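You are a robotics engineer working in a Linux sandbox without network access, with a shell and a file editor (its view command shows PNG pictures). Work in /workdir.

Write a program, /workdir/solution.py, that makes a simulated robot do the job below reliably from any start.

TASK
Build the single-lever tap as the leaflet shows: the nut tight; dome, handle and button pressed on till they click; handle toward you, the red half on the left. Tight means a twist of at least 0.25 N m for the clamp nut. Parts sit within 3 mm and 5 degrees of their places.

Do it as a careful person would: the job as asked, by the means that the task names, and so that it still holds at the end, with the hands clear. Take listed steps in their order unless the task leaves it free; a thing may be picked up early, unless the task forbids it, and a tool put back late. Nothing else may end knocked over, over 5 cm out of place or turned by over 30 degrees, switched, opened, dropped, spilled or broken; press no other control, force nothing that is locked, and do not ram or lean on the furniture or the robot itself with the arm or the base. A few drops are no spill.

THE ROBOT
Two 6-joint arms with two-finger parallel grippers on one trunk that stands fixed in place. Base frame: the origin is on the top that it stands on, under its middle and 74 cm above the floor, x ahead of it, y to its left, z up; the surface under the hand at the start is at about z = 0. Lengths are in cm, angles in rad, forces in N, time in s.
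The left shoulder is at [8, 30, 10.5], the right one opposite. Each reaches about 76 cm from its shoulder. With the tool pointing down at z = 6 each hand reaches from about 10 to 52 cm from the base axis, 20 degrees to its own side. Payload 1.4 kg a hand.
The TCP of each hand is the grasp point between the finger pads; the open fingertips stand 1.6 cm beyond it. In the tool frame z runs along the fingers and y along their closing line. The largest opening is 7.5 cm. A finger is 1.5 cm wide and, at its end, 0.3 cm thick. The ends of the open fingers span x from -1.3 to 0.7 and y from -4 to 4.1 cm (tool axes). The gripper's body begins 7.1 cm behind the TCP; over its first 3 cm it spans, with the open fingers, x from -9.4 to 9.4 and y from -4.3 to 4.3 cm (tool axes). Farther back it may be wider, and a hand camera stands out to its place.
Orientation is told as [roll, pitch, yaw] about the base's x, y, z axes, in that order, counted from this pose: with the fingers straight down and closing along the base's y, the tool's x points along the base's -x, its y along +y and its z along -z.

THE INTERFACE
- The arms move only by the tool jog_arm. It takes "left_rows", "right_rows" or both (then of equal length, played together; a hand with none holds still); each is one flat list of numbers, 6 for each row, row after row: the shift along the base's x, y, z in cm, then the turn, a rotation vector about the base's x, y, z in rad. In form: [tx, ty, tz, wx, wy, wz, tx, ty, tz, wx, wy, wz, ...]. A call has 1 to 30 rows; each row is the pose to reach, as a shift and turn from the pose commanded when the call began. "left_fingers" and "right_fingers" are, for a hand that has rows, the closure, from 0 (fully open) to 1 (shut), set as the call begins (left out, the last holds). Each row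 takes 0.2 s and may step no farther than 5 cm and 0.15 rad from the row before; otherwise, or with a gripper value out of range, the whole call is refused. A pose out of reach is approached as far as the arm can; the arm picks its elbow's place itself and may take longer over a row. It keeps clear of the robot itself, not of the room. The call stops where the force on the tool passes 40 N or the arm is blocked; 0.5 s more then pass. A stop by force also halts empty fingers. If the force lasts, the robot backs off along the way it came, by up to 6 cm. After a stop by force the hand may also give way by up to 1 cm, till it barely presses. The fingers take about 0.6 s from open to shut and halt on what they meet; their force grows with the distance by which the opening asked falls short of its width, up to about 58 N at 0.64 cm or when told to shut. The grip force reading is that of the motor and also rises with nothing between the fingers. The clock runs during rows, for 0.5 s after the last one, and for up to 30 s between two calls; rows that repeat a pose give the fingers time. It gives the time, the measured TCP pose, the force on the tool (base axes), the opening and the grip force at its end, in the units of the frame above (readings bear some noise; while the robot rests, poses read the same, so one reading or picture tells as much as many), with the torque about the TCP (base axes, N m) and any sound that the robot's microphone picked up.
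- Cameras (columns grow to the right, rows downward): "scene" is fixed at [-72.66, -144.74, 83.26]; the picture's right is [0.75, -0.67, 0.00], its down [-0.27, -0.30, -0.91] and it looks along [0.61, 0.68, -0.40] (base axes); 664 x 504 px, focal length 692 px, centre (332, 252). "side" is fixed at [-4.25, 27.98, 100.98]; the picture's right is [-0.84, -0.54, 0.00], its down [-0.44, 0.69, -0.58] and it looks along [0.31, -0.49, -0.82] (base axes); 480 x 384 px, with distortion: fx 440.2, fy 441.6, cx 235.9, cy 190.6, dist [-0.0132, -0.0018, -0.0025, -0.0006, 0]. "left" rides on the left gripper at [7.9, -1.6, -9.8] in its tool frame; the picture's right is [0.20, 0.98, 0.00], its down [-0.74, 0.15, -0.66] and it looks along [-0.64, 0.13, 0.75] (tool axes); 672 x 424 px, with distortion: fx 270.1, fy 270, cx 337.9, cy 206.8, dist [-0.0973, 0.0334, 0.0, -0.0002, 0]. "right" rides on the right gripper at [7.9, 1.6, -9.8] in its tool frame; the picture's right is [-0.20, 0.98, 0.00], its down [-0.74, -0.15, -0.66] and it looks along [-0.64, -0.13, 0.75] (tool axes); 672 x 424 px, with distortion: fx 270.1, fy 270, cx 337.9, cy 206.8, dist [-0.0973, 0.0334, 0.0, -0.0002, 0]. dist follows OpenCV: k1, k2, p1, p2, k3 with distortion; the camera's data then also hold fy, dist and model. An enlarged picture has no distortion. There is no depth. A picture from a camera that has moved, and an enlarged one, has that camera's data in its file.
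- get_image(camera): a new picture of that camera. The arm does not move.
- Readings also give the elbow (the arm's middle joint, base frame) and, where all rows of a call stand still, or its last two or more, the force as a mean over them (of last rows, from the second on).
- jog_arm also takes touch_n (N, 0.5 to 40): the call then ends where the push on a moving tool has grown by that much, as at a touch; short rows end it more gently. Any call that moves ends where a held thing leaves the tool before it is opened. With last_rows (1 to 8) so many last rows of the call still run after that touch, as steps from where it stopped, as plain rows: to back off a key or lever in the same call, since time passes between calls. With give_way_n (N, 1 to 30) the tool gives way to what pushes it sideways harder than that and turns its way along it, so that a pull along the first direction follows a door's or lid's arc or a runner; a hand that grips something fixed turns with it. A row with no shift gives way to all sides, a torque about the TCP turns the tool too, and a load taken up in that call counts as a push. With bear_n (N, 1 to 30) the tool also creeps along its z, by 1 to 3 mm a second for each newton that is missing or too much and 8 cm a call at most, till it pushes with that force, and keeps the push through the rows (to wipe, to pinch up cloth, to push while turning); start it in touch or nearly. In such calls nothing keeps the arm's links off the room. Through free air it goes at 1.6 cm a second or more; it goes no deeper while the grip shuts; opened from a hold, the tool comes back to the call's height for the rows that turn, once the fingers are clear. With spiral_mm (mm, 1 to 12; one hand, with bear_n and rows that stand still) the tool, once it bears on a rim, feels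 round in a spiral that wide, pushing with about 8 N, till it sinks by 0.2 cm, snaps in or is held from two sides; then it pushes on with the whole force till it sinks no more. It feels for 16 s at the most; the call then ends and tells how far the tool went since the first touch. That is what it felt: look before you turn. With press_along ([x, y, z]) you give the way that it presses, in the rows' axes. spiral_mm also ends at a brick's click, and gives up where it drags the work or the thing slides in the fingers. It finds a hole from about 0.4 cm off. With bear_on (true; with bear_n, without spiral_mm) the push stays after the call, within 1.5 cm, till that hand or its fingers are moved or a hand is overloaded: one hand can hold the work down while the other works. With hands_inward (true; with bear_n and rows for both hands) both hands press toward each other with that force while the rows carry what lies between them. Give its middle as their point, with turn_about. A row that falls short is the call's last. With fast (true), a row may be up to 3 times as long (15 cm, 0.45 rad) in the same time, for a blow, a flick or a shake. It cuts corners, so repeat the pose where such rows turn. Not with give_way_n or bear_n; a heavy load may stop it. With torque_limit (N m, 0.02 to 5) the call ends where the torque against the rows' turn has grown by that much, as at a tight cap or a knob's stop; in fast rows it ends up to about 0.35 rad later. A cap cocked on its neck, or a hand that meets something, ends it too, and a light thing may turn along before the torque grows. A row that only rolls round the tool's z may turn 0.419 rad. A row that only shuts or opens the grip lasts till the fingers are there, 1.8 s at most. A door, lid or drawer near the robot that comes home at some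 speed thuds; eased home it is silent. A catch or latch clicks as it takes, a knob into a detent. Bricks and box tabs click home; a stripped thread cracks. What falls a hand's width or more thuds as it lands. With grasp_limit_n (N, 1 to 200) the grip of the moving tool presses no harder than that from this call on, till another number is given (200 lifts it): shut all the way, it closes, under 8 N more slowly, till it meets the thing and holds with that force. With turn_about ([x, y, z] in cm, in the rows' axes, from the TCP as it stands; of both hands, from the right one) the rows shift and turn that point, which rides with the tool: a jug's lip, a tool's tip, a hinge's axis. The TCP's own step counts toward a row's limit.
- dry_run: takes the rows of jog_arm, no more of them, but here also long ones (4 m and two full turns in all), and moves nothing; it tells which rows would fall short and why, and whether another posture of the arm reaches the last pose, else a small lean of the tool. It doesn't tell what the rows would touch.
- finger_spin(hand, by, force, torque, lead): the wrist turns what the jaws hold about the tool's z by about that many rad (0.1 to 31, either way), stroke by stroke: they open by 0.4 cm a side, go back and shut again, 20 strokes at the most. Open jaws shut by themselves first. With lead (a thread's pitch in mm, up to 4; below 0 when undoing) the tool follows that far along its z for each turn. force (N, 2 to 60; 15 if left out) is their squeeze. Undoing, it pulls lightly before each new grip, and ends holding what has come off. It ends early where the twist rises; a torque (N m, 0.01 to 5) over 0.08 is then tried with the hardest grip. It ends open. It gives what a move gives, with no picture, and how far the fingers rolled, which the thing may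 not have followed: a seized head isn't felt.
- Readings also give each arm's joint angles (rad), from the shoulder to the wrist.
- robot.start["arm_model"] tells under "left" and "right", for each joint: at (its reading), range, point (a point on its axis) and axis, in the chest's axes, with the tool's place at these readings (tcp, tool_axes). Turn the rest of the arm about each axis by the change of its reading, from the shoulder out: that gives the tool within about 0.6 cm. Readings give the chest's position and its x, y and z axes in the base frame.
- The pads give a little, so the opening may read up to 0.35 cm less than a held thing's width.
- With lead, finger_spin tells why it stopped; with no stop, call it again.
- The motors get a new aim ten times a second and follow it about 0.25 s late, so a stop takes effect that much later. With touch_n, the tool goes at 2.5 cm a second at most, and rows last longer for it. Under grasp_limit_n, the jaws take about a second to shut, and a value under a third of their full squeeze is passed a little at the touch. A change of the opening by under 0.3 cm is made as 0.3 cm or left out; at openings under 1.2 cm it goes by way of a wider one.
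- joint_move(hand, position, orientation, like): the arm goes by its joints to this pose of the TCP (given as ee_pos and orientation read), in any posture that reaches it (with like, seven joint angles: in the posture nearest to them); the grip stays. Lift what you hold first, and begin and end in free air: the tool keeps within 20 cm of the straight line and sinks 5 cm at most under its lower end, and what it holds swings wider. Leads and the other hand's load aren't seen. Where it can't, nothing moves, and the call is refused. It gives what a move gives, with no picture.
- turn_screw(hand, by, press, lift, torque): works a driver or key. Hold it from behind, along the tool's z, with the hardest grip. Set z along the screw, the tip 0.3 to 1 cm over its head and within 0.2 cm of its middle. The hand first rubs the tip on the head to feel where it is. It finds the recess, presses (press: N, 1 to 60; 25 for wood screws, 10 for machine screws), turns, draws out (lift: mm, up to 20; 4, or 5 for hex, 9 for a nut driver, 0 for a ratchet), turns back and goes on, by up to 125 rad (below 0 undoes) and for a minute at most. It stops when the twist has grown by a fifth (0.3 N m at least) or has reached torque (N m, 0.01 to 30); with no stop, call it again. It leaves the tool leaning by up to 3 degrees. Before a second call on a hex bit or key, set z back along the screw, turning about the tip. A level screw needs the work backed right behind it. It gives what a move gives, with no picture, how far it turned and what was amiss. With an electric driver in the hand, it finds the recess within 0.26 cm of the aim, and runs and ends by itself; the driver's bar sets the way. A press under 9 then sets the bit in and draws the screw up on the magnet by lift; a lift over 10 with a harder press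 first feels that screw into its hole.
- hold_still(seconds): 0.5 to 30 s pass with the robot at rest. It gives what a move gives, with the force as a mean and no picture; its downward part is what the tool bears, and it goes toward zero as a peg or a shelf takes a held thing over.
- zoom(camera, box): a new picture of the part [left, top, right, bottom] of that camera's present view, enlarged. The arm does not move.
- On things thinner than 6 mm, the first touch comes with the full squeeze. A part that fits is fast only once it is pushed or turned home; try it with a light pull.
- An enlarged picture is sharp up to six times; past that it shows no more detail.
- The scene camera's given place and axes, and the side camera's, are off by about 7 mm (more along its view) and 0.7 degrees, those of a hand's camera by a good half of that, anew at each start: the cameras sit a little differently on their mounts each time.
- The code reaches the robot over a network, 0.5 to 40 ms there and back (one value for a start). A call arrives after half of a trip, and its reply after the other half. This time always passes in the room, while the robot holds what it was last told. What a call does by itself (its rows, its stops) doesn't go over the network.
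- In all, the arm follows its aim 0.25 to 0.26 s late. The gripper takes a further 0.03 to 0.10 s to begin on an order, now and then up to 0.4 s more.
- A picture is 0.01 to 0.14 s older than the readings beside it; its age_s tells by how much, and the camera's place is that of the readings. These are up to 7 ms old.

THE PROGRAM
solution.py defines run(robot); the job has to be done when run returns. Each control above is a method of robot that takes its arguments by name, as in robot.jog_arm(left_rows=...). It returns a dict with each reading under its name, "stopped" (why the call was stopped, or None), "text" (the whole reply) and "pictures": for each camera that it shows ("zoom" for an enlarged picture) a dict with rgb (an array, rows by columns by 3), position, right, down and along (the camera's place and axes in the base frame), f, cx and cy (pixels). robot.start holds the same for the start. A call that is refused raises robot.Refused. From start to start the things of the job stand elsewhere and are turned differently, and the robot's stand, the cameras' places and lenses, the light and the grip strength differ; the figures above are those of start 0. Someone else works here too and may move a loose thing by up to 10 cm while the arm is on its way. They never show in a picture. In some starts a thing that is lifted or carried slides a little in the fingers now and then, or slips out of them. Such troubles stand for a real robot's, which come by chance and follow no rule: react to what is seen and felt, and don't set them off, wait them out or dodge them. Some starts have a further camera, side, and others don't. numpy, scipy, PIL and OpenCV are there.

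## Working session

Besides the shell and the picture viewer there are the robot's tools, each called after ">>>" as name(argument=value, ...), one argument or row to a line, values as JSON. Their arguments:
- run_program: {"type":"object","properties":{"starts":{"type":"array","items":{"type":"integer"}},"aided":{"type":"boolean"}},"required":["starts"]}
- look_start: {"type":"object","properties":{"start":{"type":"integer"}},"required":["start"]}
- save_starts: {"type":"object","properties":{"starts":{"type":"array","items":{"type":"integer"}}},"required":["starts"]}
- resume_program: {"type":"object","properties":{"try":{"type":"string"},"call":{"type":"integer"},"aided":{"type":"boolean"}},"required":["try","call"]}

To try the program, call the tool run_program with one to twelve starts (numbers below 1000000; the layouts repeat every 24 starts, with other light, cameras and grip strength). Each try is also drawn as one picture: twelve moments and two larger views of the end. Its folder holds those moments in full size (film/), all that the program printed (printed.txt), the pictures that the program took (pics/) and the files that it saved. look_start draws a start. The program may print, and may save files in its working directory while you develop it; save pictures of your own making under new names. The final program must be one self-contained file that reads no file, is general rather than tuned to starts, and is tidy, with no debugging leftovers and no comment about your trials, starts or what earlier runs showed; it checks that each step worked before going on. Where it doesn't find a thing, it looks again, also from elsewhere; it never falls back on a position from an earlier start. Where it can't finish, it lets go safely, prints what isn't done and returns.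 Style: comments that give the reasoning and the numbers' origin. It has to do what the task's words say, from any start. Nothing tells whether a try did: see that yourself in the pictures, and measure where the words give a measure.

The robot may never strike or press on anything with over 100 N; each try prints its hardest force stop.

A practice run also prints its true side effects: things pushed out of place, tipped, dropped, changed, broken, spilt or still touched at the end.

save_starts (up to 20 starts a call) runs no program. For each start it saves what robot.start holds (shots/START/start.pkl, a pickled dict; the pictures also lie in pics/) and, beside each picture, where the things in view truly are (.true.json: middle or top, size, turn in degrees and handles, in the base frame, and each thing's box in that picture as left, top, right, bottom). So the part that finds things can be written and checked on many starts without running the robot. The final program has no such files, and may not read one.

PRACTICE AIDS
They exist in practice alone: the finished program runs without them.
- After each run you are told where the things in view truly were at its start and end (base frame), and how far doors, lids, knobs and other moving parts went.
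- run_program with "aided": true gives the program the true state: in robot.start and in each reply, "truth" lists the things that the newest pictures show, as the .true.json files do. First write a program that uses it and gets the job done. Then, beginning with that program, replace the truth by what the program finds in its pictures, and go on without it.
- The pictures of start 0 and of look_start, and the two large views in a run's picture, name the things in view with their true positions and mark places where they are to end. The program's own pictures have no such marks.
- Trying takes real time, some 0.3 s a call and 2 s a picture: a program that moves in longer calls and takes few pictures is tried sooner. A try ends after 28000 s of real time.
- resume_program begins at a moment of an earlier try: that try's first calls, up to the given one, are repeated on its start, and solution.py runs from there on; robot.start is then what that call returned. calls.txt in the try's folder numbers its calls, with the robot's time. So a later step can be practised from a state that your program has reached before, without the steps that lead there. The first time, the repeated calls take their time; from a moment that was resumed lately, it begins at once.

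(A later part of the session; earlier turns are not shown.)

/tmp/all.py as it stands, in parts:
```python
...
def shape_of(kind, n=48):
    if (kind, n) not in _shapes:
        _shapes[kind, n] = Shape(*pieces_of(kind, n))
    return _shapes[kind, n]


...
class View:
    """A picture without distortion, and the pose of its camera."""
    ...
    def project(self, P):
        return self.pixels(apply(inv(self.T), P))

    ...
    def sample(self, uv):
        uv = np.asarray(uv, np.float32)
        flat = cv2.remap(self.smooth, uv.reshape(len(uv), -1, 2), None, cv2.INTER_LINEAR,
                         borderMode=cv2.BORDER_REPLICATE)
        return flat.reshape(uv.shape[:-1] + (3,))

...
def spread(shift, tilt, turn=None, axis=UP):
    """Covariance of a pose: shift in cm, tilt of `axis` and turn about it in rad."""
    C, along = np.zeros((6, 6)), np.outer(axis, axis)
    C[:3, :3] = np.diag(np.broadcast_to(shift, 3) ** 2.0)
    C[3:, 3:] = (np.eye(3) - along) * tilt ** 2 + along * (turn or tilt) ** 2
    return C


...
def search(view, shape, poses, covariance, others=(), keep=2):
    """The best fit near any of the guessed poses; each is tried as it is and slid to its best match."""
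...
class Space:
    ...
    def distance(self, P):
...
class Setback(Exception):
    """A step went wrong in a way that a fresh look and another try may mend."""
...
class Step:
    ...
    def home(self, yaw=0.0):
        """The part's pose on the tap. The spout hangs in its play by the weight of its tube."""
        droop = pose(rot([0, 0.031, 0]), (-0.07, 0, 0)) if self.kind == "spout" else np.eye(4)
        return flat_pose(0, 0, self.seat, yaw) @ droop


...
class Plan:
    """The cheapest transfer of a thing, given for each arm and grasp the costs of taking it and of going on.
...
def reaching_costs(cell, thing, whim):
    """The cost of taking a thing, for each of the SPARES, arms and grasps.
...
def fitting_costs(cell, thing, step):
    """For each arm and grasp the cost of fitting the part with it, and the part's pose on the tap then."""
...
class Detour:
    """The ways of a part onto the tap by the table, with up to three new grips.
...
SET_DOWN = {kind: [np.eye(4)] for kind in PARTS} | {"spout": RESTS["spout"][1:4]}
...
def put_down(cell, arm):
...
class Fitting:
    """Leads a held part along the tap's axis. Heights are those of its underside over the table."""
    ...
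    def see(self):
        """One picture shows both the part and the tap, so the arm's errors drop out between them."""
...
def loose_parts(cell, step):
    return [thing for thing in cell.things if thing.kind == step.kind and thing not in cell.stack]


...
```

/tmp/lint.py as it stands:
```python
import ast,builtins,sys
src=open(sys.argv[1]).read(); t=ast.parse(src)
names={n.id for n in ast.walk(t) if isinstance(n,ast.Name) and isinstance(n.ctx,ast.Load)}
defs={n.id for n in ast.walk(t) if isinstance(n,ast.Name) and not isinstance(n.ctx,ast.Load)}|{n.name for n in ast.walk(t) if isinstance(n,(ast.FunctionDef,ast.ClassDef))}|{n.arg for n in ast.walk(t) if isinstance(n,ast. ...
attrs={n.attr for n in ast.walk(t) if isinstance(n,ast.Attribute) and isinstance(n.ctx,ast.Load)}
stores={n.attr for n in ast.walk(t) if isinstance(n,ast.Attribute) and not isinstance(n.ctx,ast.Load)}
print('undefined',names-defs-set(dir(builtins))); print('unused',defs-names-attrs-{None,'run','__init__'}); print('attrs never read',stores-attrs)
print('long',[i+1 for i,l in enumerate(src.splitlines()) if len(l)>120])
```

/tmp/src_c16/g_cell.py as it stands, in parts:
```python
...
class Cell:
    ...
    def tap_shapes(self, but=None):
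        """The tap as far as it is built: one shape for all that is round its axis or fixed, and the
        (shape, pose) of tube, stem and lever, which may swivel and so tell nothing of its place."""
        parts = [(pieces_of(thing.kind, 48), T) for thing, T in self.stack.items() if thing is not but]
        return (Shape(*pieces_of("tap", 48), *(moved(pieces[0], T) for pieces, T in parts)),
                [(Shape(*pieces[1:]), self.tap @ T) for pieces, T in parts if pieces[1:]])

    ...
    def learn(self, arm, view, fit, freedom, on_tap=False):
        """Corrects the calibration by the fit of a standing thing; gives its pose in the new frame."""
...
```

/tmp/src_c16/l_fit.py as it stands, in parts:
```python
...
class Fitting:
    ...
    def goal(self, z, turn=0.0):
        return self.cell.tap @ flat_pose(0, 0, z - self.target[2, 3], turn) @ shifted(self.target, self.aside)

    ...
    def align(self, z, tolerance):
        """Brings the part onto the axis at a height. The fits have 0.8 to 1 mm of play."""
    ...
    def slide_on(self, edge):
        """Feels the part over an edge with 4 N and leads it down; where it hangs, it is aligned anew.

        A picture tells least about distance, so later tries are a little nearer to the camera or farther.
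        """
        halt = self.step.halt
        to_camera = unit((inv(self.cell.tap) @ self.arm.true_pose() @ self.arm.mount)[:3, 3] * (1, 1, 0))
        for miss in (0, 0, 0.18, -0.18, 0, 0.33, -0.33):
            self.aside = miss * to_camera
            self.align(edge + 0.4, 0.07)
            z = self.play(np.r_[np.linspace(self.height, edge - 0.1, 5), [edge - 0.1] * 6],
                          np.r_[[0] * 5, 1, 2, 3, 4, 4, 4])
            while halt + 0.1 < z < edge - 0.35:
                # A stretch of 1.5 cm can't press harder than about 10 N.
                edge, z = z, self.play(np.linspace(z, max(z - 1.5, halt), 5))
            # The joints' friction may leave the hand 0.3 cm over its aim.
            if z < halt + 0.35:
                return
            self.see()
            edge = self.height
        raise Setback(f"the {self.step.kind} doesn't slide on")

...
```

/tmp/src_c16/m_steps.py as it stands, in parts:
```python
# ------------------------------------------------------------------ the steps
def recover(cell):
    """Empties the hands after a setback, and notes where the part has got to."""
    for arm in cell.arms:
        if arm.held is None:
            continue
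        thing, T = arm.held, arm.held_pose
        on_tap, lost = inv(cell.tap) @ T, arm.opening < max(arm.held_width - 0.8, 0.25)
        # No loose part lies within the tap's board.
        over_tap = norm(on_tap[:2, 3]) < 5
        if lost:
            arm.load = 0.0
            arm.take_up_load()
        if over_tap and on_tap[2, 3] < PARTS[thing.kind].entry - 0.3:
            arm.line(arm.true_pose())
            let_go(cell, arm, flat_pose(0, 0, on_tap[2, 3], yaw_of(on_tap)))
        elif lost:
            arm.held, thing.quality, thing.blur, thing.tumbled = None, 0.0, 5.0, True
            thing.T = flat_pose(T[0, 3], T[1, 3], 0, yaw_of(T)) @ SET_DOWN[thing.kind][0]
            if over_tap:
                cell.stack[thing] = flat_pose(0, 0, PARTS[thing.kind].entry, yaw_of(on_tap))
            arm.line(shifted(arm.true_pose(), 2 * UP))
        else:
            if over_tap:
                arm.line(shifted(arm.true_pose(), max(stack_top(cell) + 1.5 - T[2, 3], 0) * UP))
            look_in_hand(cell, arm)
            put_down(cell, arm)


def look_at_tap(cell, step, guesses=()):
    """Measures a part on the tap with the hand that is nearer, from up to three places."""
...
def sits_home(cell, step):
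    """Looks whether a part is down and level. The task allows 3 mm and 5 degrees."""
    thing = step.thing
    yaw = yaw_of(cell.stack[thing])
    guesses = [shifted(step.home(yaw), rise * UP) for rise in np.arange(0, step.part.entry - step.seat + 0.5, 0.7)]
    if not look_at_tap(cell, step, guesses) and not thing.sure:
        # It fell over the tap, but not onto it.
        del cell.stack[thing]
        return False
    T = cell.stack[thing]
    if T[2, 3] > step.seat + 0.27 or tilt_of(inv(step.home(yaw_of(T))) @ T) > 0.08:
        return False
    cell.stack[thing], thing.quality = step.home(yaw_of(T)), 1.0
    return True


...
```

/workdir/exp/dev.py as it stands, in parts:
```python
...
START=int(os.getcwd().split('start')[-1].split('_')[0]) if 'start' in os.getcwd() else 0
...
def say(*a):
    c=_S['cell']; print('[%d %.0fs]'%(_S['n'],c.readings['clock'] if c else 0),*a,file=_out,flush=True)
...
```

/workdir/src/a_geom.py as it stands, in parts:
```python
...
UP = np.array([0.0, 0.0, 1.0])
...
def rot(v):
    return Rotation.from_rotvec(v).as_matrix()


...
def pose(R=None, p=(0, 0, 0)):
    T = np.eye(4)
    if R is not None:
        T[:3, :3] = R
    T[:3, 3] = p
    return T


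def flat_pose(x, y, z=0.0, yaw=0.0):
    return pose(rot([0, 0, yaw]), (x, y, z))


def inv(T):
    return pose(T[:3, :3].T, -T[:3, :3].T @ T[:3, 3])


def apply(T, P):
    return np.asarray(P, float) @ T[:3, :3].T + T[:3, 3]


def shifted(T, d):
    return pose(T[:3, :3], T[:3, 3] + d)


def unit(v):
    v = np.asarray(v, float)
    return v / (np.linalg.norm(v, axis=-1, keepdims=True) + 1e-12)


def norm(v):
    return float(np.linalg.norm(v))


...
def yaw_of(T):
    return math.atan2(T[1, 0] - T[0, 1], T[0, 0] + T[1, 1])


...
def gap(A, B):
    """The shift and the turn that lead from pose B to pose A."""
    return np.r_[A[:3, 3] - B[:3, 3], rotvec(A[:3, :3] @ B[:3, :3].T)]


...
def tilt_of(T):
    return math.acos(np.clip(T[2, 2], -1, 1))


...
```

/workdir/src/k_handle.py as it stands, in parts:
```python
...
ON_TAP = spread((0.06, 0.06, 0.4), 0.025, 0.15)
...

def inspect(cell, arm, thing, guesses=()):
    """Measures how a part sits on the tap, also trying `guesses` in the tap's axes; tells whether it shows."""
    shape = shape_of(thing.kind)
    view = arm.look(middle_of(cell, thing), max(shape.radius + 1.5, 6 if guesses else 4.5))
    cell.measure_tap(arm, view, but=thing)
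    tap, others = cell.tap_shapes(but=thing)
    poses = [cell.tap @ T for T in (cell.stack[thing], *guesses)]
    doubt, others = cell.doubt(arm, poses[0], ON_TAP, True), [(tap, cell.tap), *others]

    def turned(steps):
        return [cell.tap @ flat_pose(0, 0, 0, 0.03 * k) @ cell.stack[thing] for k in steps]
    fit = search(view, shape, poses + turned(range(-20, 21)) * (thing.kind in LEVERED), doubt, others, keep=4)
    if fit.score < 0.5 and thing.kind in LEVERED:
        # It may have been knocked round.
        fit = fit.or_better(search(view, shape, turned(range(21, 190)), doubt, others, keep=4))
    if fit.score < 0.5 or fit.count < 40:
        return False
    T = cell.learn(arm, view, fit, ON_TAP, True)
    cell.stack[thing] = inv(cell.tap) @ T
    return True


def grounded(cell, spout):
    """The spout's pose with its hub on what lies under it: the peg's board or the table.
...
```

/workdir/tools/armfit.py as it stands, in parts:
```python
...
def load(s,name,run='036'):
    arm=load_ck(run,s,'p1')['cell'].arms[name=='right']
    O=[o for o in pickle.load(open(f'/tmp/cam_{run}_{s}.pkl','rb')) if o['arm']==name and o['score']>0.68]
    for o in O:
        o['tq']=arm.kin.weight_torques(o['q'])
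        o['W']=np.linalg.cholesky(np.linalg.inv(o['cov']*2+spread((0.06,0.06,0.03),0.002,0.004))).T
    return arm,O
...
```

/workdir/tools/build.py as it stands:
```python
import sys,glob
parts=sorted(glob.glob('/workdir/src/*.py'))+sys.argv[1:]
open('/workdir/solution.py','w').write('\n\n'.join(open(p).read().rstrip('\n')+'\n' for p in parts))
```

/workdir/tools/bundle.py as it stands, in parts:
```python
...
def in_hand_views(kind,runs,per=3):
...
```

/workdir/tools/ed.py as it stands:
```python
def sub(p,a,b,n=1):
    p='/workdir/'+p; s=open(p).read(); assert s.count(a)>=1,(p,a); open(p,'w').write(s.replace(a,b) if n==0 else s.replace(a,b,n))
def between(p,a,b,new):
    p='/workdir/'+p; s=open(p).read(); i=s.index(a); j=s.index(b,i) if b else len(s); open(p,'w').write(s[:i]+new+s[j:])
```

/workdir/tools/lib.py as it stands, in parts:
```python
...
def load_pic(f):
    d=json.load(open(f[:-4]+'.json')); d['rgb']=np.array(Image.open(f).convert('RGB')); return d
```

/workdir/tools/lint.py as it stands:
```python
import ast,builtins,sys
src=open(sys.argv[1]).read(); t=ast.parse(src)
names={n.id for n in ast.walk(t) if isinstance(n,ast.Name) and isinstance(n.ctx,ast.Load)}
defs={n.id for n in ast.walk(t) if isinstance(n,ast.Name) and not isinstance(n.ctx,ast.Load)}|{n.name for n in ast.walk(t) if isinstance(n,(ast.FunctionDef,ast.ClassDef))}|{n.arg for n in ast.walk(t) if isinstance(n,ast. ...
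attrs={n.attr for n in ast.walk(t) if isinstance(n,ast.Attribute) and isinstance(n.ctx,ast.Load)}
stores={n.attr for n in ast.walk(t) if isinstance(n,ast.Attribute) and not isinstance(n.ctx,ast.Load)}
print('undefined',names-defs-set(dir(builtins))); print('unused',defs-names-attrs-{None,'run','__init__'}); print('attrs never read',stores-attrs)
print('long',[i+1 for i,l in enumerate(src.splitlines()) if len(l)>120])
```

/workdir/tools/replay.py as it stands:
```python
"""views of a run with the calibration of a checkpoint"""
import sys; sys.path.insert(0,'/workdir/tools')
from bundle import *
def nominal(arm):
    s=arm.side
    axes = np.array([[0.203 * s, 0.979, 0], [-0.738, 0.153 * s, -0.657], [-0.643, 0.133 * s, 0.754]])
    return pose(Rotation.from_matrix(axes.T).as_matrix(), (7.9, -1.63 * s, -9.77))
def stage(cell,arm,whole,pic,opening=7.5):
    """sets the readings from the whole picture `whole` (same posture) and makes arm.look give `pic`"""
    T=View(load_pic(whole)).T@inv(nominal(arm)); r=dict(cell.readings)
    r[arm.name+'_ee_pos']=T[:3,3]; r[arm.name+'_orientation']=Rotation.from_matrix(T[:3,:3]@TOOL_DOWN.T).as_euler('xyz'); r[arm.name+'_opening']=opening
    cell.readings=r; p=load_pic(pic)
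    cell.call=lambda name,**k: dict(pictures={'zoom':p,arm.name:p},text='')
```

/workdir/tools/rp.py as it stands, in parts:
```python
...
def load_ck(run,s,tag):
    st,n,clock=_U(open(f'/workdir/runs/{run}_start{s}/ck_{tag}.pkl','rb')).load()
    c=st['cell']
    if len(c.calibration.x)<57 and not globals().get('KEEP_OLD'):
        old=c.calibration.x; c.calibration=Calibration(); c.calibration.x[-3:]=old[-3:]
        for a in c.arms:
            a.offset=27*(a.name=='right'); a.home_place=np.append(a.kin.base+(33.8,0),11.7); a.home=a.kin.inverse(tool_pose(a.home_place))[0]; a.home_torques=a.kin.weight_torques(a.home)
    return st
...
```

View /tmp/m.png

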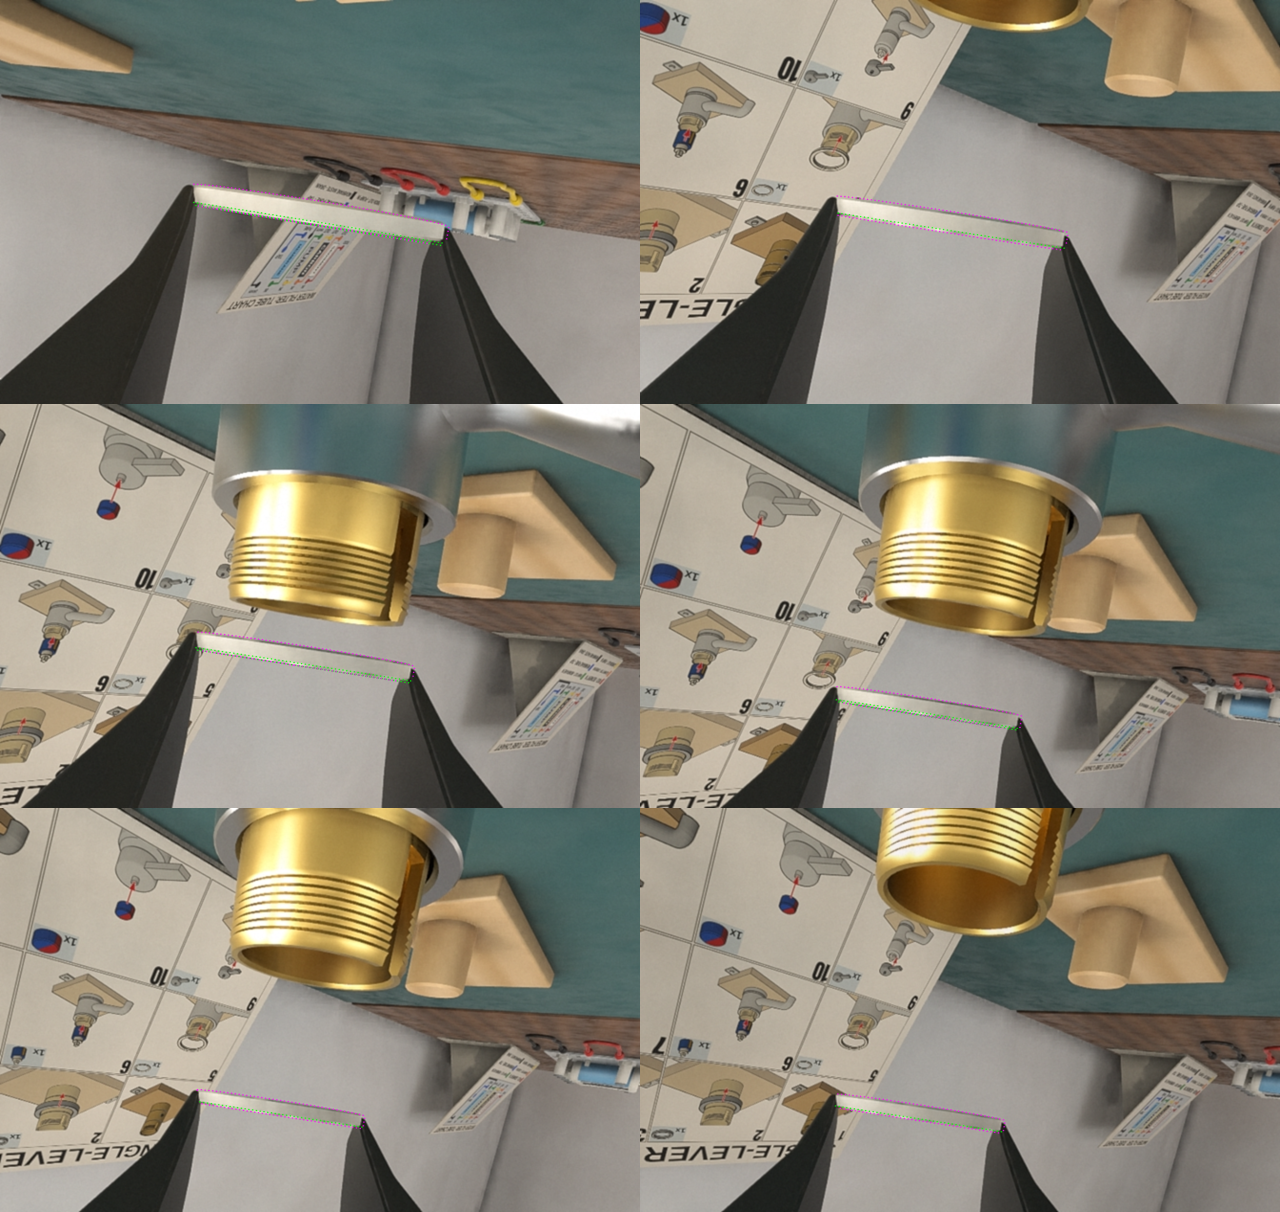

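```bash
cd /workdir && python - <<'EOF'
import glob,re,collections,numpy as np
res=collections.defaultdict(list)
for f in sorted(glob.glob('runs/0[34]*/out.txt')):
    L=open(f).read().splitlines(); step=None; see=None; inslide=False; n=0; lean=None
    for i,l in enumerate(L):
        if '=====' in l: step=l.split('===== ')[1]
        m=re.search(r'GRIP (.*?) (left|right) cost (\S+) (final|VIA) lean (\S+)',l)
        if m: lean=float(m[5]); g=m
        if 'gripped True' in l and lean>=0.8 and g[1]!='spout' and f>'runs/038': print(f[5:-8],g[1],g[2],g[3],g[4],lean)
        if 'SLIDE_ON' in l: inslide=True; n=0
        m=re.search(r'see z (\S+) \[(.*?)\]',l)
        if m: see=[float(x) for x in m[2].split()]; n+=1
        if inslide and 'play to' in l and ' F 4 ' in l and see:
            res[step].append((np.hypot(*see[:2]),np.hypot(*see[2:4]),n,f[5:-8],lean)); inslide=False
for k,v in res.items():
    a=np.array([x[:3] for x in v]); print(k,len(a),np.percentile(a[:,0],[50,90,99,100]).round(2),np.percentile(a[:,1],[50,90,100]).round(1),np.bincount(a[:,2].astype(int)), [(round(x[0],2),x[3],x[4]) for x in sorted(v)[-2:]])
EOF
```

```text
038_start103 glide ring left 3.0 final 0.82
038_start103 dome right 6.0 final 0.82
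038_start59 cartridge left 2.5 final 0.82
041_start1015 glide ring left 3.0 final 0.82
041_start1015 dome right 6.4 final 0.82
041_start1026 glide ring left 2.5 final 0.82
041_start1026 glide ring left 8.9 final 0.95
041_start1029 cartridge left 3.7 final 0.82
042_start2016 cartridge right 4.6 VIA 0.82
042_start2023 glide ring left 3.0 final 0.82
042_start2023 dome right 5.9 final 0.82
042_start2027 cartridge left 3.4 final 0.91
043_start3018 glide ring left 8.7 final 0.95
advance base ring 71 [0.05 0.06 0.09 0.11] [0.2 0.3 0.4] [ 0 38 14 10  5  4] [(np.float64(0.09), '038_start59', 0.6), (np.float64(0.11), '043_start3018', 0.48)]
advance glide ring 143 [0.05 0.09 0.18 0.24] [0.2 0.4 0.6] [ 0 54 29 21 15 24] [(np.float64(0.19), '036_start38', 0.36), (np.float64(0.24), '036_start40', 0.6)]
advance spout 71 [0.04 0.07 0.15 0.18] [0.2 0.3 0.4] [ 0 29 15 10  9  8] [(np.float64(0.14), '041_start1017', 0.36), (np.float64(0.18), '042_start2021', 0.48)]
advance cartridge 70 [0.05 0.07 0.14 0.15] [0.2 0.4 0.5] [ 0 32 15  8  5 10] [(np.float64(0.13), '038_start77', 0.36), (np.float64(0.15), '037_start49', 0.72)]
advance nut 70 [0.05 0.07 0.14 0.17] [0.2 0.4 0.6] [ 0 34 12  8  6 10] [(np.float64(0.13), '036_start39', 0.48), (np.float64(0.17), '036_start45', 0.48)]
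advance dome 70 [0.05 0.06 0.15 0.19] [0.2 0.3 0.5] [ 0 31 20 10  2  7] [(np.float64(0.13), '043_start3004', 0.24), (np.float64(0.19), '037_start51', 0.36)]
advance handle 73 [0.04 0.07 0.14 0.17] [0.2 0.3 0.9] [ 0 33 15  9 10  6] [(np.float64(0.13), '037_start56', 0.36), (np.float64(0.17), '042_start2029', 0.36)]
advance button 70 [0.04 0.07 0.12 0.14] [0.2 0.3 0.5] [ 0 37 11 11  1 10] [(np.float64(0.11), '037_start51', 0.36), (np.float64(0.14), '043_start3036', 0.6)]
```

```bash
cd /workdir && cat > /tmp/depth.py <<'EOF'
import sys; sys.path.insert(0,'/workdir/tools')
from replay import *
runs=['/workdir/runs/'+r for r in '041_start1015 041_start1026 042_start2023 043_start3018 043_start3019 043_start3003 043_start3020'.split()]
ims=[]
for kind in ('glide ring','base ring'):
  for v in in_hand_views(kind,runs,per=3):
    view,T=v['view'],v['T']; sh=shape_of(kind)
    elev=unit(apply(inv(T),view.eye))[2]
    if elev>0.45 and not v['name'].startswith('043_3003'): continue
    cov=spread(0.05,0.02); ray=unit(T[:3,3]-view.eye)
    T=search(view,sh,[T],spread(0.15,0.02)).T
    out=[]
    for d in (-2,-1.2,-0.6,-0.3,0,0.3,0.6,1.2):
        c=spread(0.1,0.03); c[:3,:3]-=np.outer(ray,ray)*(0.1**2-0.01**2)
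        f=search(view,sh,[shifted(T,d*ray)],c); out.append('%.2f/%3.0f'%(f.score,f.support))
    print(kind[:5],v['name'],'elev %.2f'%elev,' '.join(out))
EOF
python /tmp/depth.py
```

```text
glide 041_1015_254 elev 0.14 0.61/ 84 0.65/ 94 0.85/153 0.92/174 0.95/183 0.94/182 0.93/179 0.75/131
glide 041_1015_256 elev 0.14 0.64/ 81 0.62/ 85 0.84/152 0.90/166 0.92/175 0.88/165 0.89/169 0.81/150
glide 041_1015_259 elev 0.14 0.64/ 79 0.64/ 89 0.86/153 0.92/172 0.94/181 0.93/179 0.91/172 0.80/145
glide 041_1026_102 elev 0.18 0.74/128 0.76/136 0.80/148 0.84/160 0.86/164 0.82/155 0.82/157 0.80/151
glide 041_1026_104 elev 0.18 0.60/ 88 0.68/112 0.66/108 0.90/178 0.92/186 0.92/185 0.79/145 0.79/152
glide 041_1026_107 elev 0.18 0.61/ 87 0.68/111 0.69/115 0.89/176 0.91/180 0.90/176 0.87/169 0.78/146
glide 041_1026_223 elev 0.09 0.82/118 0.73/110 0.72/109 0.83/136 0.85/141 0.86/142 0.87/147 0.82/136
glide 041_1026_225 elev 0.09 0.71/ 95 0.67/ 95 0.71/107 0.84/139 0.90/156 0.90/153 0.91/156 0.85/143
glide 041_1026_228 elev 0.09 0.74/103 0.75/114 0.77/123 0.91/155 0.95/168 0.93/160 0.90/153 0.89/152
glide 042_2023_229 elev 0.17 0.66/ 95 0.68/100 0.71/113 0.90/165 0.97/186 0.97/189 0.95/188 0.84/159
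glide 042_2023_231 elev 0.17 0.58/ 76 0.66/ 98 0.68/104 0.71/114 0.91/168 0.95/182 0.93/180 0.88/171
glide 042_2023_234 elev 0.17 0.61/ 82 0.66/ 97 0.79/132 0.87/157 0.95/180 0.94/181 0.92/178 0.88/173
glide 043_3018_120 elev 0.25 0.50/ 60 0.57/ 81 0.63/100 0.78/147 0.82/158 0.80/153 0.75/142 0.68/121
glide 043_3018_122 elev 0.25 0.52/ 67 0.58/ 82 0.60/ 91 0.77/143 0.84/163 0.81/156 0.75/141 0.71/132
glide 043_3018_125 elev 0.25 0.57/ 78 0.59/ 87 0.59/ 88 0.79/151 0.84/167 0.82/158 0.80/156 0.74/139
glide 043_3018_219 elev 0.06 0.81/120 0.81/124 0.79/119 0.82/128 0.84/134 0.86/140 0.87/142 0.86/142
glide 043_3018_221 elev 0.06 0.82/116 0.77/105 0.81/121 0.88/140 0.93/155 0.95/163 0.94/160 0.89/151
glide 043_3018_224 elev 0.06 0.83/115 0.82/118 0.86/133 0.87/138 0.91/150 0.95/161 0.94/161 0.91/154
glide 043_3003_69 elev 0.44 0.41/ 36 0.43/ 43 0.51/ 67 0.52/ 70 0.59/ 97 0.64/113 0.58/ 95 0.53/ 79
glide 043_3003_71 elev 0.44 0.42/ 39 0.43/ 43 0.52/ 71 0.59/ 94 0.73/141 0.66/121 0.66/126 0.59/103
glide 043_3003_74 elev 0.44 0.45/ 48 0.43/ 42 0.56/ 86 0.58/ 91 0.60/ 98 0.69/128 0.63/114 0.60/105
glide 043_3003_165 elev 0.35 0.42/ 39 0.44/ 45 0.51/ 66 0.57/ 85 0.80/161 0.74/140 0.69/125 0.65/118
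glide 043_3003_167 elev 0.35 0.40/ 32 0.43/ 40 0.44/ 43 0.57/ 85 0.68/120 0.61/ 99 0.60/ 97 0.60/ 95
glide 043_3003_170 elev 0.35 0.42/ 36 0.46/ 50 0.47/ 52 0.50/ 63 0.59/ 92 0.61/ 99 0.63/105 0.64/109
base  043_3003_38 elev 0.57 0.23/-25 0.32/  6 0.48/ 61 0.57/ 93 0.82/183 0.74/155 0.56/ 92 0.40/ 35
base  043_3003_40 elev 0.57 0.32/  8 0.38/ 28 0.52/ 76 0.65/121 0.76/159 0.75/160 0.58/100 0.35/ 20
base  043_3003_43 elev 0.57 0.36/ 24 0.39/ 33 0.53/ 79 0.62/110 0.83/184 0.72/147 0.49/ 68 0.36/ 22
```

```bash
cd /workdir && cp -r src /tmp/src_c18 && python - <<'EOF'
import sys; sys.path.insert(0,'tools')
from ed import *
sub('src/g_cell.py','''            return False
        arm.in_hand, arm.held_score = inv(tool) @ fit.T, fit.score
''','''            return False
        ray = unit(fit.T[:3, 3] - view.eye)
        if kind.endswith("ring") and abs(ray @ fit.T[:3, 2]) < 0.12:
            # Seen edge on, with its ends behind the fingers, a ring looks the same at any distance.
            fit.T = shifted(fit.T, ray * (ray @ gap(T, fit.T)[:3]))
        arm.in_hand, arm.held_score = inv(tool) @ fit.T, fit.score
''')
sub('src/l_fit.py','''            self.align(edge + 0.4, 0.07)
''','''            self.align(edge + 0.4, 0.07)
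            # From so far off it could be pushed past the tap, which would feel like sliding on.
            if norm(gap(self.arm.held_pose, self.goal(edge))[:2]) > 0.6:
                raise Setback(f"the {self.step.kind} can't be brought onto the tap's axis")
''')
sub('src/k_handle.py','''def inspect(cell, arm, thing, guesses=()):''','''def looks_brassy(view, T):
    """Whether the near side of a glide ring at T has the colour of the tap's body.

    The chrome under its seat has the same outline, but mirrors the brass. Brass shows little more
    than half as much blue as green, and the white ring as much; the limit lies between.
    """
    toward = unit(apply(inv(T), view.eye) * (1, 1, 0))
    points = [rot(a * UP) @ toward * r + 0.41 * UP for a in np.linspace(-0.5, 0.5, 11) for r in (2.35, 2.5)]
    _, green, blue = (view.sample(view.project(apply(T, points))) * view.gains).T
    return np.median(blue / (green + 1)) < 0.78


def inspect(cell, arm, thing, guesses=()):''')
sub('src/k_handle.py','''    if fit.score < 0.5 or fit.count < 40:
        return False
    T = cell.learn(arm, view, fit, ON_TAP, True)''','''    if fit.score < 0.5 or fit.count < 40 or thing.kind == "glide ring" and looks_brassy(view, fit.T):
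        return False
    T = cell.learn(arm, view, fit, ON_TAP, True)''')
EOF
cat > /tmp/ringtest4.py <<'EOF'
import sys; sys.path.insert(0,'/workdir/tools')
from replay import *
R=pickle.load(open('/tmp/rings.pkl','rb')); res={}
for r in R:
    view=View(load_pic(r['file']),r['VT']); view.gains=r['gains']; T=r['T']
    toward = unit(apply(inv(T), view.eye) * (1, 1, 0))
    points = [rot(a * UP) @ toward * r + 0.41 * UP for a in np.linspace(-0.5, 0.5, 11) for r in (2.35, 2.5)]
    _, green, blue = (view.sample(view.project(apply(T, points))) * view.gains).T
    res.setdefault(r['tag'],[]).append((round(float(np.median(blue/(green+1))),2),r['name'],round(float(unit(apply(inv(T),view.eye))[2]),2)))
for k,v in sorted(res.items()): v.sort(); print(k,v[:2],v[len(v)//2],v[-3:])
# the failed try: fit the tap first, then the ring
d='/workdir/runs/045_start4026/pics/'
cell=load_ck('043','3018','p4')['cell']; arm=cell.arms[0]; shape,others=cell.tap_shapes()
for n in (249,254,256):
    v=View(load_pic(d+'%d_zoom.png'%n)); f=search(v,shape,[flat_pose(44.5,-7,0,math.pi/2)],spread(1.0,0.06))
    T=f.T@pose(p=(0,0,8.14)); g=search(v,shape_of('glide ring'),[T],ON_TAP,[(shape,f.T)])
    toward = unit(apply(inv(g.T), v.eye) * (1, 1, 0))
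    points = [rot(a * UP) @ toward * r + 0.41 * UP for a in np.linspace(-0.5, 0.5, 11) for r in (2.35, 2.5)]
    _, green, blue = (v.sample(v.project(apply(g.T, points)))).T
    print(n,'tap %.2f ring %.2f'%(f.score,g.score),gap(g.T,T).round(2),looks_brassy(v,g.T),np.median(blue/(green+1)))
step=cell.steps[3]; thing=loose_parts(cell,step)[0]
taking=reaching_costs(cell,thing,0); direct,targets=fitting_costs(cell,thing,step)
for p in (Plan(cell,thing,taking,direct,targets),Plan(cell,thing,taking,Detour(cell,thing,step).holding)): print(p.cost,p.arm.name,tilt_of(-p.grasp),taking.min())
EOF
python /tmp/ringtest4.py
```

```text
p2 [(0.5, '042_2030_p2', 0.43), (0.51, '041_1015_p2', 0.41)] (0.68, '043_3006_p2', 0.24) [(0.79, '043_3017_p2', 0.25), (0.8, '042_2028_p2', 0.24), (0.8, '043_3008_p2', 0.23)]
p3 [(0.89, '042_2017_p3', 0.46), (0.9, '041_1015_p3', 0.46)] (0.95, '041_1012_p3', 0.46) [(0.97, '043_3036_p3', 0.65), (0.99, '041_1017_p3', 0.46), (0.99, '041_1023_p3', 0.46)]
p4 [(0.47, '041_1016_p4', 0.5), (0.48, '042_2030_p4', 0.49)] (0.52, '043_3012_p4', 0.49) [(0.69, '042_2022_p4', 0.52), (0.73, '043_3019_p4', 0.5), (0.84, '043_3004_p4', 0.93)]
p5 [(0.92, '041_1015_p5', 0.44), (0.92, '041_1029_p5', 0.67)] (0.96, '041_64_p5', 0.68) [(0.98, '043_3003_p5', 0.49), (1.0, '041_1017_p5', 0.68), (1.0, '041_1023_p5', 0.84)]
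249 tap 0.50 ring 0.55 [ 0.03  0.02 -0.21 -0.    0.02 -0.02] True 0.5072335
254 tap 0.57 ring 0.64 [ 0.02  0.02 -0.1  -0.03  0.02 -0.02] True 0.52271664
256 tap 0.84 ring 0.63 [-0.03  0.05 -0.4  -0.03 -0.01 -0.06] True 0.55337644
7.757171471676257 left 0.9500000000000001 4.332166952608472
13.77291822058471 left 0.91 4.332166952608472
```

```bash
cd /workdir && python - <<'EOF'
import sys; sys.path.insert(0,'tools')
from ed import *
sub('src/k_handle.py','''    The chrome under its seat has the same outline, but mirrors the brass. Brass shows little more
    than half as much blue as green, and the white ring as much; the limit lies between.
''','''    The chrome under its seat has the same outline, but mirrors the brass. In enlarged pictures
    that has 0.5 to 0.8 times as much blue as green, and the white ring 0.9 to 1.
''')
sub('src/k_handle.py','(green + 1)) < 0.78','(green + 1)) < 0.82')
sub('src/m_steps.py','''def recover(cell):''','''def lose(thing, T):
    """Notes that a part has fallen from the pose T, and has to be searched for."""
    thing.T = flat_pose(T[0, 3], T[1, 3], 0, yaw_of(T)) @ SET_DOWN[thing.kind][0]
    thing.quality, thing.blur, thing.tumbled = 0.0, 5.0, True


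def recover(cell):''')
sub('src/m_steps.py','''            arm.held, thing.quality, thing.blur, thing.tumbled = None, 0.0, 5.0, True
            thing.T = flat_pose(T[0, 3], T[1, 3], 0, yaw_of(T)) @ SET_DOWN[thing.kind][0]
''','''            arm.held = None
            lose(thing, T)
''')
sub('src/m_steps.py','''    if not look_at_tap(cell, step, guesses) and not thing.sure:
        # It fell over the tap, but not onto it.
        del cell.stack[thing]
        return False
''','''    if not look_at_tap(cell, step, guesses):
        lose(thing, cell.tap @ cell.stack.pop(thing))
        raise Setback(f"the {step.kind} didn't get onto the tap")
''')
EOF
cat src/j_survey.py
```

```text
# ------------------------------------------------------------- looking around
# Large things first: once they are explained, their pieces can't pass for small ones.
STAGES = [("tap",), ("peg board", "ribbed board"), ("spout",), ("glide ring",),
          ("base ring", "nut", "dome", "handle", "cartridge", "button")]


def freedom_of(kind, shift=1.5):
    """How far a thing may be from its guessed rest; the spout may lie on other things."""
    if kind == "spout":
        return spread((shift, shift, 0.6), 0.08, 0.12)
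    return spread((shift, shift, 0.03), 0.004, 0.15)


def rated(sight, kind, fit, share=0.75):
    """Gives a fit its quality: mainly from its edges, less for wrong colours or if less than `share` of it shows."""
    # Wood before wood and chrome that mirrors the table leave some edges faint even in a right fit.
    edges = fit.score / {"ribbed board": 0.85, "dome": 0.92, "spout": 0.92}.get(kind, 1) * min(fit.count / 40, 1)
    fit.kind, fit.colour = kind, sight.agreement(kind, fit.T)
    colours = ramp(fit.colour, 0.35, 0.5) * (0.8 + 0.2 * ramp(fit.colour, 0.5, 0.8))
    # A small part's outline can also be laid onto the edges of a known thing, such as a ring's on the tube.
    colours *= ramp(sight.unexplained(kind, fit.T), 0.02, 0.1)
    fit.quality = edges * min(fit.share / share, 1) * colours - 0.004 * fit.surprise
    if norm(fit.T[:3, 3] - sight.view.eye) > 65:
        # From so far a tube or a rib is a few pixels, and a nearer look may overrule this one.
        fit.quality = min(fit.quality, Thing.SURE - 0.03)
    return fit


def variants(kind, T, freedom):
    """Poses near T from which a fit would not get to each other by itself."""
    if kind == "tap":
        return [T @ flat_pose(0, 0, 0, a) for a in np.arange(12) * math.pi / 12]
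    if kind == "spout":
        # The tube is striped by what it mirrors, so its turn is tried in steps of 0.5 cm at the nose.
        slopes = np.arange(-2, 3) * 0.05 if freedom[3, 3] > 0.05 ** 2 else [0]
        return [nudged(T, np.r_[0, 0, 0, slope * unit(np.cross(UP, T[:3, 0])) + turn * UP])
                for slope in slopes for turn in np.arange(-4, 5) * 0.03]
    if kind == "handle":
        # The lever's upper and lower edges lie 0.7 cm apart, and one can pass for the other.
        return [nudged(T, np.r_[0, 0, 0, turn * UP]) for turn in np.arange(-4, 5) * 0.04]
    return [T]


def offers(cell, arm, sight, kind, rests, bar):
    """The two best fits of a kind in a whole picture that pass the bar, or three where two are to be found."""
    fits = [rated(sight, kind, refine([sight.view], shape_of(kind, 24), T, cell.doubt(arm, T, freedom_of(kind)),
                                      (10, 7, 5, 3, 2)))
            for rest in range(rests) for T in sight.candidates(kind, rest, 3)]
    fits = [fit for fit in fits if fit.quality * ramp(fit.colour, 0.1, 0.7) > min(bar, 0.3 if kind == "tap" else 1)]
    return sorted(fits, key=lambda fit: -fit.quality * fit.colour)[:2 + (kind == "glide ring")]


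def colour_match(view, maps, shape, T):
    """The sum of the evidence (-1 to 1) at the shown points of a shape's painted faces, and their number."""
    P, face = shape.surface_points(shape.radius / 22)
    A = inv(view.T) @ T
    C, material = apply(A, P), shape.material[face]
    shown = shape.facing(inv(A)[:3, 3])[face] & np.isin(material, (BRASS, WOOD, BLUE, RED, YELLOW))
    shown &= view.inside(view.pixels(C))
    shown[shown] = ~view.hidden(C[shown], [(shape, A), *view.blockers])
    u, v = np.round(view.pixels(C[shown])).astype(int).T
    # The cartridge's rib is small and all that tells its turn, so it counts threefold.
    return sum((2 * maps[m][v, u] - 1)[material[shown] == m].sum() * (3 if m == YELLOW else 1)
               for m in set(material[shown])), len(u)


def examine(cell, arm, kind, T, others, freedom):
    """Fits a thing in an enlarged picture. Colours tell how the cartridge and the button are turned.

    The cartridge's stem is square, so with its rib hidden a `rival` turn may fit as well as the one at T.
    """
    shape = shape_of(kind)
    view = arm.look(apply(T, shape.middle), shape.radius + 1.5)
    view.blockers += [(other, inv(view.T) @ B) for other, B in others]
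    doubt = cell.doubt(arm, T, freedom)
    fit = search(view, shape, variants(kind, T, freedom), doubt, keep=3)
    if fit.score < 0.55:
        # Seen at a slant, a thing that lies a little nearer or farther has another outline.
        away = unit((T[:3, 3] - view.eye) * (1, 1, 0))
        fit = fit.or_better(search(view, shape, [shifted(T, d * away) for d in (-2, -1, 1, 2)], doubt))
        T = T if kind == "spout" else fit.prior
    fits = [fit]
    if kind in ("cartridge", "button"):
        maps, turns = colour_maps(view), [flat_pose(0, 0, 0, a) for a in np.arange(36) * math.pi / 18]
        match = np.array([total - count for total, count in
                          (colour_match(view, maps, shape_of(kind, 24), fit.T @ turn) for turn in turns)])
        likely = [turns[k] for k in np.argsort(-match)[:16] if match[k] >= match.max() - 12]
        fits = [refine([view], shape, fit.T @ turn, cell.doubt(arm, T @ turn, freedom), (10, 7, 5, 3, 2),
                       prior=T @ turn) for turn in likely]
    fit = max(fits, key=lambda f: f.score - 0.08 * (norm(gap(f.T, T)[3:]) > 0.6))
    fit.rival = any(f.score > fit.score - 0.08 and norm(gap(f.T, fit.T)[3:]) > 0.6 for f in fits)
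    fit.view = view
    return fit


def blur(cell, arm, T):
    """By how many cm the arm's errors may misplace a thing at T beside the tap: twice their deviation."""
    return 2 * math.sqrt(cell.doubt(arm, T, 0, cell.tap_found).diagonal()[:3].max())


def read_leaflet(cell, arm, sight):
    """The leaflet stands behind the tap and faces whoever works here: that gives the tap's front.
    The wall is behind the leaflet, and the tap's board is clamped square to it."""
    leaflet, view, shape = cell.leaflet, sight.view, shape_of("leaflet", 24)
    if not leaflet.sure or blur(cell, arm, leaflet.T) < leaflet.blur - 0.3:
        planes = [cell.tap @ flat_pose(0, 0, 0, side + turn) @ pose(p=(-back, 0, 0))
                  for side in (0, math.pi)[:2 - leaflet.sure] for turn in np.arange(-4, 5) * 0.05
                  for back in np.arange(8, 44, 1.5)]
        match = match_print(view, planes)
        standing, freedom = at_rest("leaflet", match.T), freedom_of("leaflet", 3)
        fit = refine([view], shape, match.T, cell.doubt(arm, standing, freedom), (8, 6, 4, 3, 2), prior=standing)
        # The print alone matches by 0.5 to 0.9, anything else by less than 0.45 and without the edges.
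        if match.score + 0.2 * fit.score > 0.58 + 0.2 * leaflet.sure:
            leaflet.T = at_rest("leaflet", cell.learn(arm, view, fit, freedom) if fit.score > 0.7 else fit.T)
            leaflet.quality, leaflet.blur = 1.0, blur(cell, arm, leaflet.T) + 2 * (1 - fit.score)
            cell.calibration.x[-1] += math.pi * (cell.tap[:3, 0] @ leaflet.T[:3, 0] < 0)
            # Its stand is 19.3 cm deep; cable ducts stand out from the wall some 3 cm farther.
            rear = apply(inv(cell.tap) @ leaflet.T, [(-19.3, -21, 0), (-19.3, 21, 0)])[:, 0].min()
            cell.walls = [cuboid((rear - 100, -200, -10), (rear + 3, 200, 200), cell.tap)]
    if leaflet.sure:
        sight.explain(shape, leaflet.T)


def check_known(cell, arm, sight):
    """Explains the things that are where they were; one whose place is bare counts as lost."""
    view = sight.view
    if cell.tap_found:
        shape, others = cell.tap_shapes()
        fit = search(view, shape, [cell.tap], cell.doubt(arm, cell.tap, CLAMPED, True), others)
        total, count = colour_match(view, colour_maps(view), shape, fit.T)
        if fit.score > 0.6 and fit.count > 80 and fit.surprise < 30 and total > 0.3 * count > 25:
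            cell.learn(arm, view, fit, CLAMPED, True)
        for body in [(shape, cell.tap), *others]:
            sight.explain(*body)
        read_leaflet(cell, arm, sight)
    for thing in sorted(cell.loose(cell.leaflet), key=lambda t: -shape_of(t.kind, 24).radius):
        shape = shape_of(thing.kind, 24)
        middle = apply(inv(view.T) @ thing.T, shape.middle)
        if not thing.sure or not view.inside(view.pixels(middle), -view.f * shape.radius / max(middle[2], 5)):
            continue
        doubt = cell.doubt(arm, thing.T, freedom_of(thing.kind, max(thing.blur, 0.6)))
        # A corner is enough to tell how near a known board is to its neighbours.
        enough = 0.75 if thing.kind in PARTS else 0.15
        fit = rated(sight, thing.kind, search(view, shape, [thing.T], doubt, keep=1), enough)
        now = blur(cell, arm, thing.T)
        if fit.quality > 0.5:
            sight.explain(shape, fit.T)
            if fit.quality > Thing.SURE and now < thing.blur + 0.2 and norm(middle) < 25 + 4 * shape.radius:
                thing.T, thing.blur = at_rest(thing.kind, fit.T), now
        elif norm(middle) < 45 and now < 2 and sight.agreement(thing.kind, thing.T) < 0.3:
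            thing.quality = 0.0
        else:
            sight.explain(shape, thing.T)


def scan(cell, arm, bar=0.42):
    """Takes a picture where the arm stands, and places all that it shows of the missing things.

    Whatever passes the `bar` in the whole picture is examined in an enlarged one.
    """
    sight = Sight(arm.look())
    check_known(cell, arm, sight)
    for stage in STAGES:
        missing = [thing for thing in cell.things if not thing.sure and thing.kind in stage]
        rests = {thing.kind: (UNLIKE if cell.disturbed else USUAL)[thing.kind] for thing in missing}
        if stage == ("tap",) and not cell.tap_found:
            rests = {"tap": 1}
        before, others = sight.view.T, sight.explained()
        fits = [rated(sight, kind, examine(cell, arm, kind, at_rest(kind, offer.T), others, freedom_of(kind)))
                for kind in rests for offer in offers(cell, arm, sight, kind, rests[kind], bar)]
        # A part that hasn't been dropped most likely lies as it was laid out.
        dropped = {thing.kind for thing in missing if thing.tumbled}
        for fit in fits:
            fit.likely = fit.kind in dropped or rest_of(fit.kind, fit.T) < USUAL[fit.kind]
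        for fit in sorted(fits, key=lambda fit: -fit.quality - 0.1 * fit.likely):
            T = sight.view.T @ inv(before) @ fit.T
            same = [t for t in cell.loose() if t.kind == fit.kind and norm(gap(t.T, T)[:3]) < 3.5]
            thing = min((t for t in same or missing if t in missing and t.kind == fit.kind),
                        key=lambda t: t.quality, default=None)
            sure = fit.quality >= Thing.SURE
            if thing is None:
                wanted = fit.kind == "tap" and sure and not cell.tap_found
            else:
                # A doubtful find counts only if the thing would lie so, and no close look has spoken against it.
                refuted = any(norm(T[:3, 3] - place) < 4 for place in thing.refuted)
                wanted = sure or fit.quality >= Thing.FOUND and fit.likely and not refuted
            if not wanted or sight.agreement(fit.kind, T) < 0.8 * fit.colour:
                continue
            if sure and sight.view.T is before and stage in STAGES[:2]:
                T = cell.learn(arm, fit.view, fit, freedom_of(fit.kind))
                sight.view.T = fit.view.T
            if thing is None:
                cell.calibration.set_tap(arm, T)
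                cell.tap_found = True
            else:
                missing.remove(thing)
                if fit.quality > thing.quality:
                    thing.T, thing.quality, thing.blur = at_rest(fit.kind, T), fit.quality, blur(cell, arm, T)
            sight.explain(shape_of(fit.kind, 24), T)
            if thing is None:
                read_leaflet(cell, arm, sight)
    return sight.view


def stance(arm, heading, out, height, lean):
    q = arm.kin.inverse(tool_pose((arm.kin.base[0] + out, arm.kin.base[1], height), 0, lean))[0]
    return np.r_[heading, q[1:]]


def outlooks(cell, arm, centre):
    """Postures to look from. Till the wall is known the arm stays drawn in and turns only inward."""
    headings = np.arange(-2.1 if cell.walls else 0, 2.5, 0.3)
    qs = [stance(arm, h, *s) for h in headings for s in ((17, 21.5, 0.33), (16, 16.8, 0.05))]
    if cell.walls:
        # With the wrist rolled, the camera also sees the table close round the arm's own foot.
        qs += [q + roll * np.eye(6)[5] for q in qs[1::4] for roll in (-1.6, 1.6)]
        bearing = math.atan2(*(centre[:2] - arm.kin.base)[::-1])
        for turn, back in itertools.product((-1.2, -0.6, 0, 0.6, 1.2), (0, 10, 20)):
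            place = flat_pose(*centre[:2], 20, bearing + turn) @ pose(p=(-back, 0, 0))
            q, margin = arm.reach(tool_pose(place[:3, 3], bearing + turn, 0.1))
            qs += [q] * int(margin > 0.05)
    qs = np.array(qs)
    return qs[room(arm, qs, hand_balls(0), cell.space(arm)) > 2.5]


def shown_by(arm, q, spots, space):
    """How well the camera shows each spot from a posture, 0 to 1.

    The shut fingers hide a wedge, and what stands in the space hides what lies behind it.
    """
    camera = arm.true_pose(q) @ arm.mount
    C = apply(inv(camera), spots)
    x, y = (C[:, :2] / np.maximum(C[:, 2:], 1)).T
    shown = (np.abs(x) < 1.1) & (np.abs(y) < 0.66) & (np.abs(x) > 0.08 + 0.6 * (y + 0.05)) | (
        (np.abs(x) < 0.5) & (y > -0.66) & (y < -0.25))
    sight_lines = spots[shown, None] + unit(camera[:3, 3] - spots[shown])[:, None] * np.arange(3, 19, 3)[:, None]
    shown[shown] = space.distance(sight_lines).min(1) > 1
    return shown * ramp(np.linalg.norm(C, axis=1), 85, 30)


def survey(cell, wanted, tries):
    """Looks from wherever most of the unseen table shows, till the wanted things are found."""
    spots = np.stack(np.meshgrid(np.arange(-18, 90, 4.0), np.arange(-90, 91, 4.0), [1.0]), -1).reshape(-1, 3)
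    unseen, used = np.ones(len(spots)), []
    for count in range(tries):
        # What lies partly under something else never scores well, so the bars sink as the search goes on.
        missing = [thing for thing in wanted if thing.quality < max(0.64 - 0.02 * max(count - 2, 0), Thing.FOUND)]
        if cell.tap_found and not missing:
            break
        gone = [thing.T[:3, 3] for thing in missing if thing.T is not None]
        # The parts lie round the tap; a moved or dropped one lies near where it was.
        centre, reach = (gone[0], 12) if gone else (cell.tap[:3, 3], 28) if cell.tap_found else ((35, 0, 0), 50)
        worth = unseen / (1 + (np.linalg.norm(spots - centre, axis=1) / (reach + 3 * count)) ** 4)
        worth *= Space(cell.walls).distance(spots) > 0 if cell.walls else 1
        space = cell.space(but=missing[0] if gone else None)
        choices = [((worth * shown_by(arm, q, spots, space)).sum() / (1 + 0.2 * norm(q - arm.read_angles())), arm, q)
                   for arm in cell.arms if arm.held is None for q in outlooks(cell, arm, centre)
                   if not any(arm is a and norm(q - p) < 0.1 for a, p in used)]
        if not choices:
            break
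        _, arm, q = max(choices, key=lambda choice: choice[0])
        used.append((arm, q))
        try:
            travel(arm, q, opening=0)
        except Setback:
            continue
        cell.disturbed |= count >= 8
        view = scan(cell, arm, max(0.42 - 0.03 * count, 0.24))
        C = apply(inv(view.T), spots)
        C[:, 2] = np.maximum(C[:, 2], 1)
        unseen *= 1 - 0.8 * shown_by(arm, q, spots, space) * ~view.hidden(C, view.blockers)


def wake_up(cell):
    """Draws both hands up and in without turning the arms, which is safe whatever stands about."""
    for arm in cell.arms:
        if arm.fit_mount(cell.robot.start["pictures"][arm.name]) < 0.6:
            arm.fit_mount(cell.call("get_image", camera=arm.name)["pictures"][arm.name])
        up = arm.kin.inverse(shifted(arm.read_pose(), (-1.5, 0, 4)))[0]
        arm.run(path_through(arm, [arm.aim, up, tucked(arm, up[0])], 3.2)[0], opening=0)
    for arm in cell.arms:
        scan(cell, arm)
```

```bash
cd /workdir && cat > exp/short.py <<'EOF'
_persist2=persist
def persist(cell,step,action):
    return _persist2(cell,step,action) if _S['p']<4 else False
_approach=Fitting.approach; _S['inj']=0
def _miss(self):
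    cell,arm,step=self.cell,self.arm,self.step
    k=cell.steps.index(step)
    if START%24==18 or _S['inj'] or k!=(3 if START%3 else 1): return _approach(self)
    _S['inj']=1; say('INJECT',k)
    thing=arm.held; put_down(cell,arm); cell.stack[thing]=step.home()
    self.slide_on=lambda e: None; self.finish=lambda: None
Fitting.approach=_miss
EOF
python tools/build.py exp/dev.py exp/full.py exp/short.py && cat src/*.py > /tmp/all.py && python tools/lint.py /tmp/all.py
```

```text
undefined set()
unused {'_'}
attrs never read set()
long []
```

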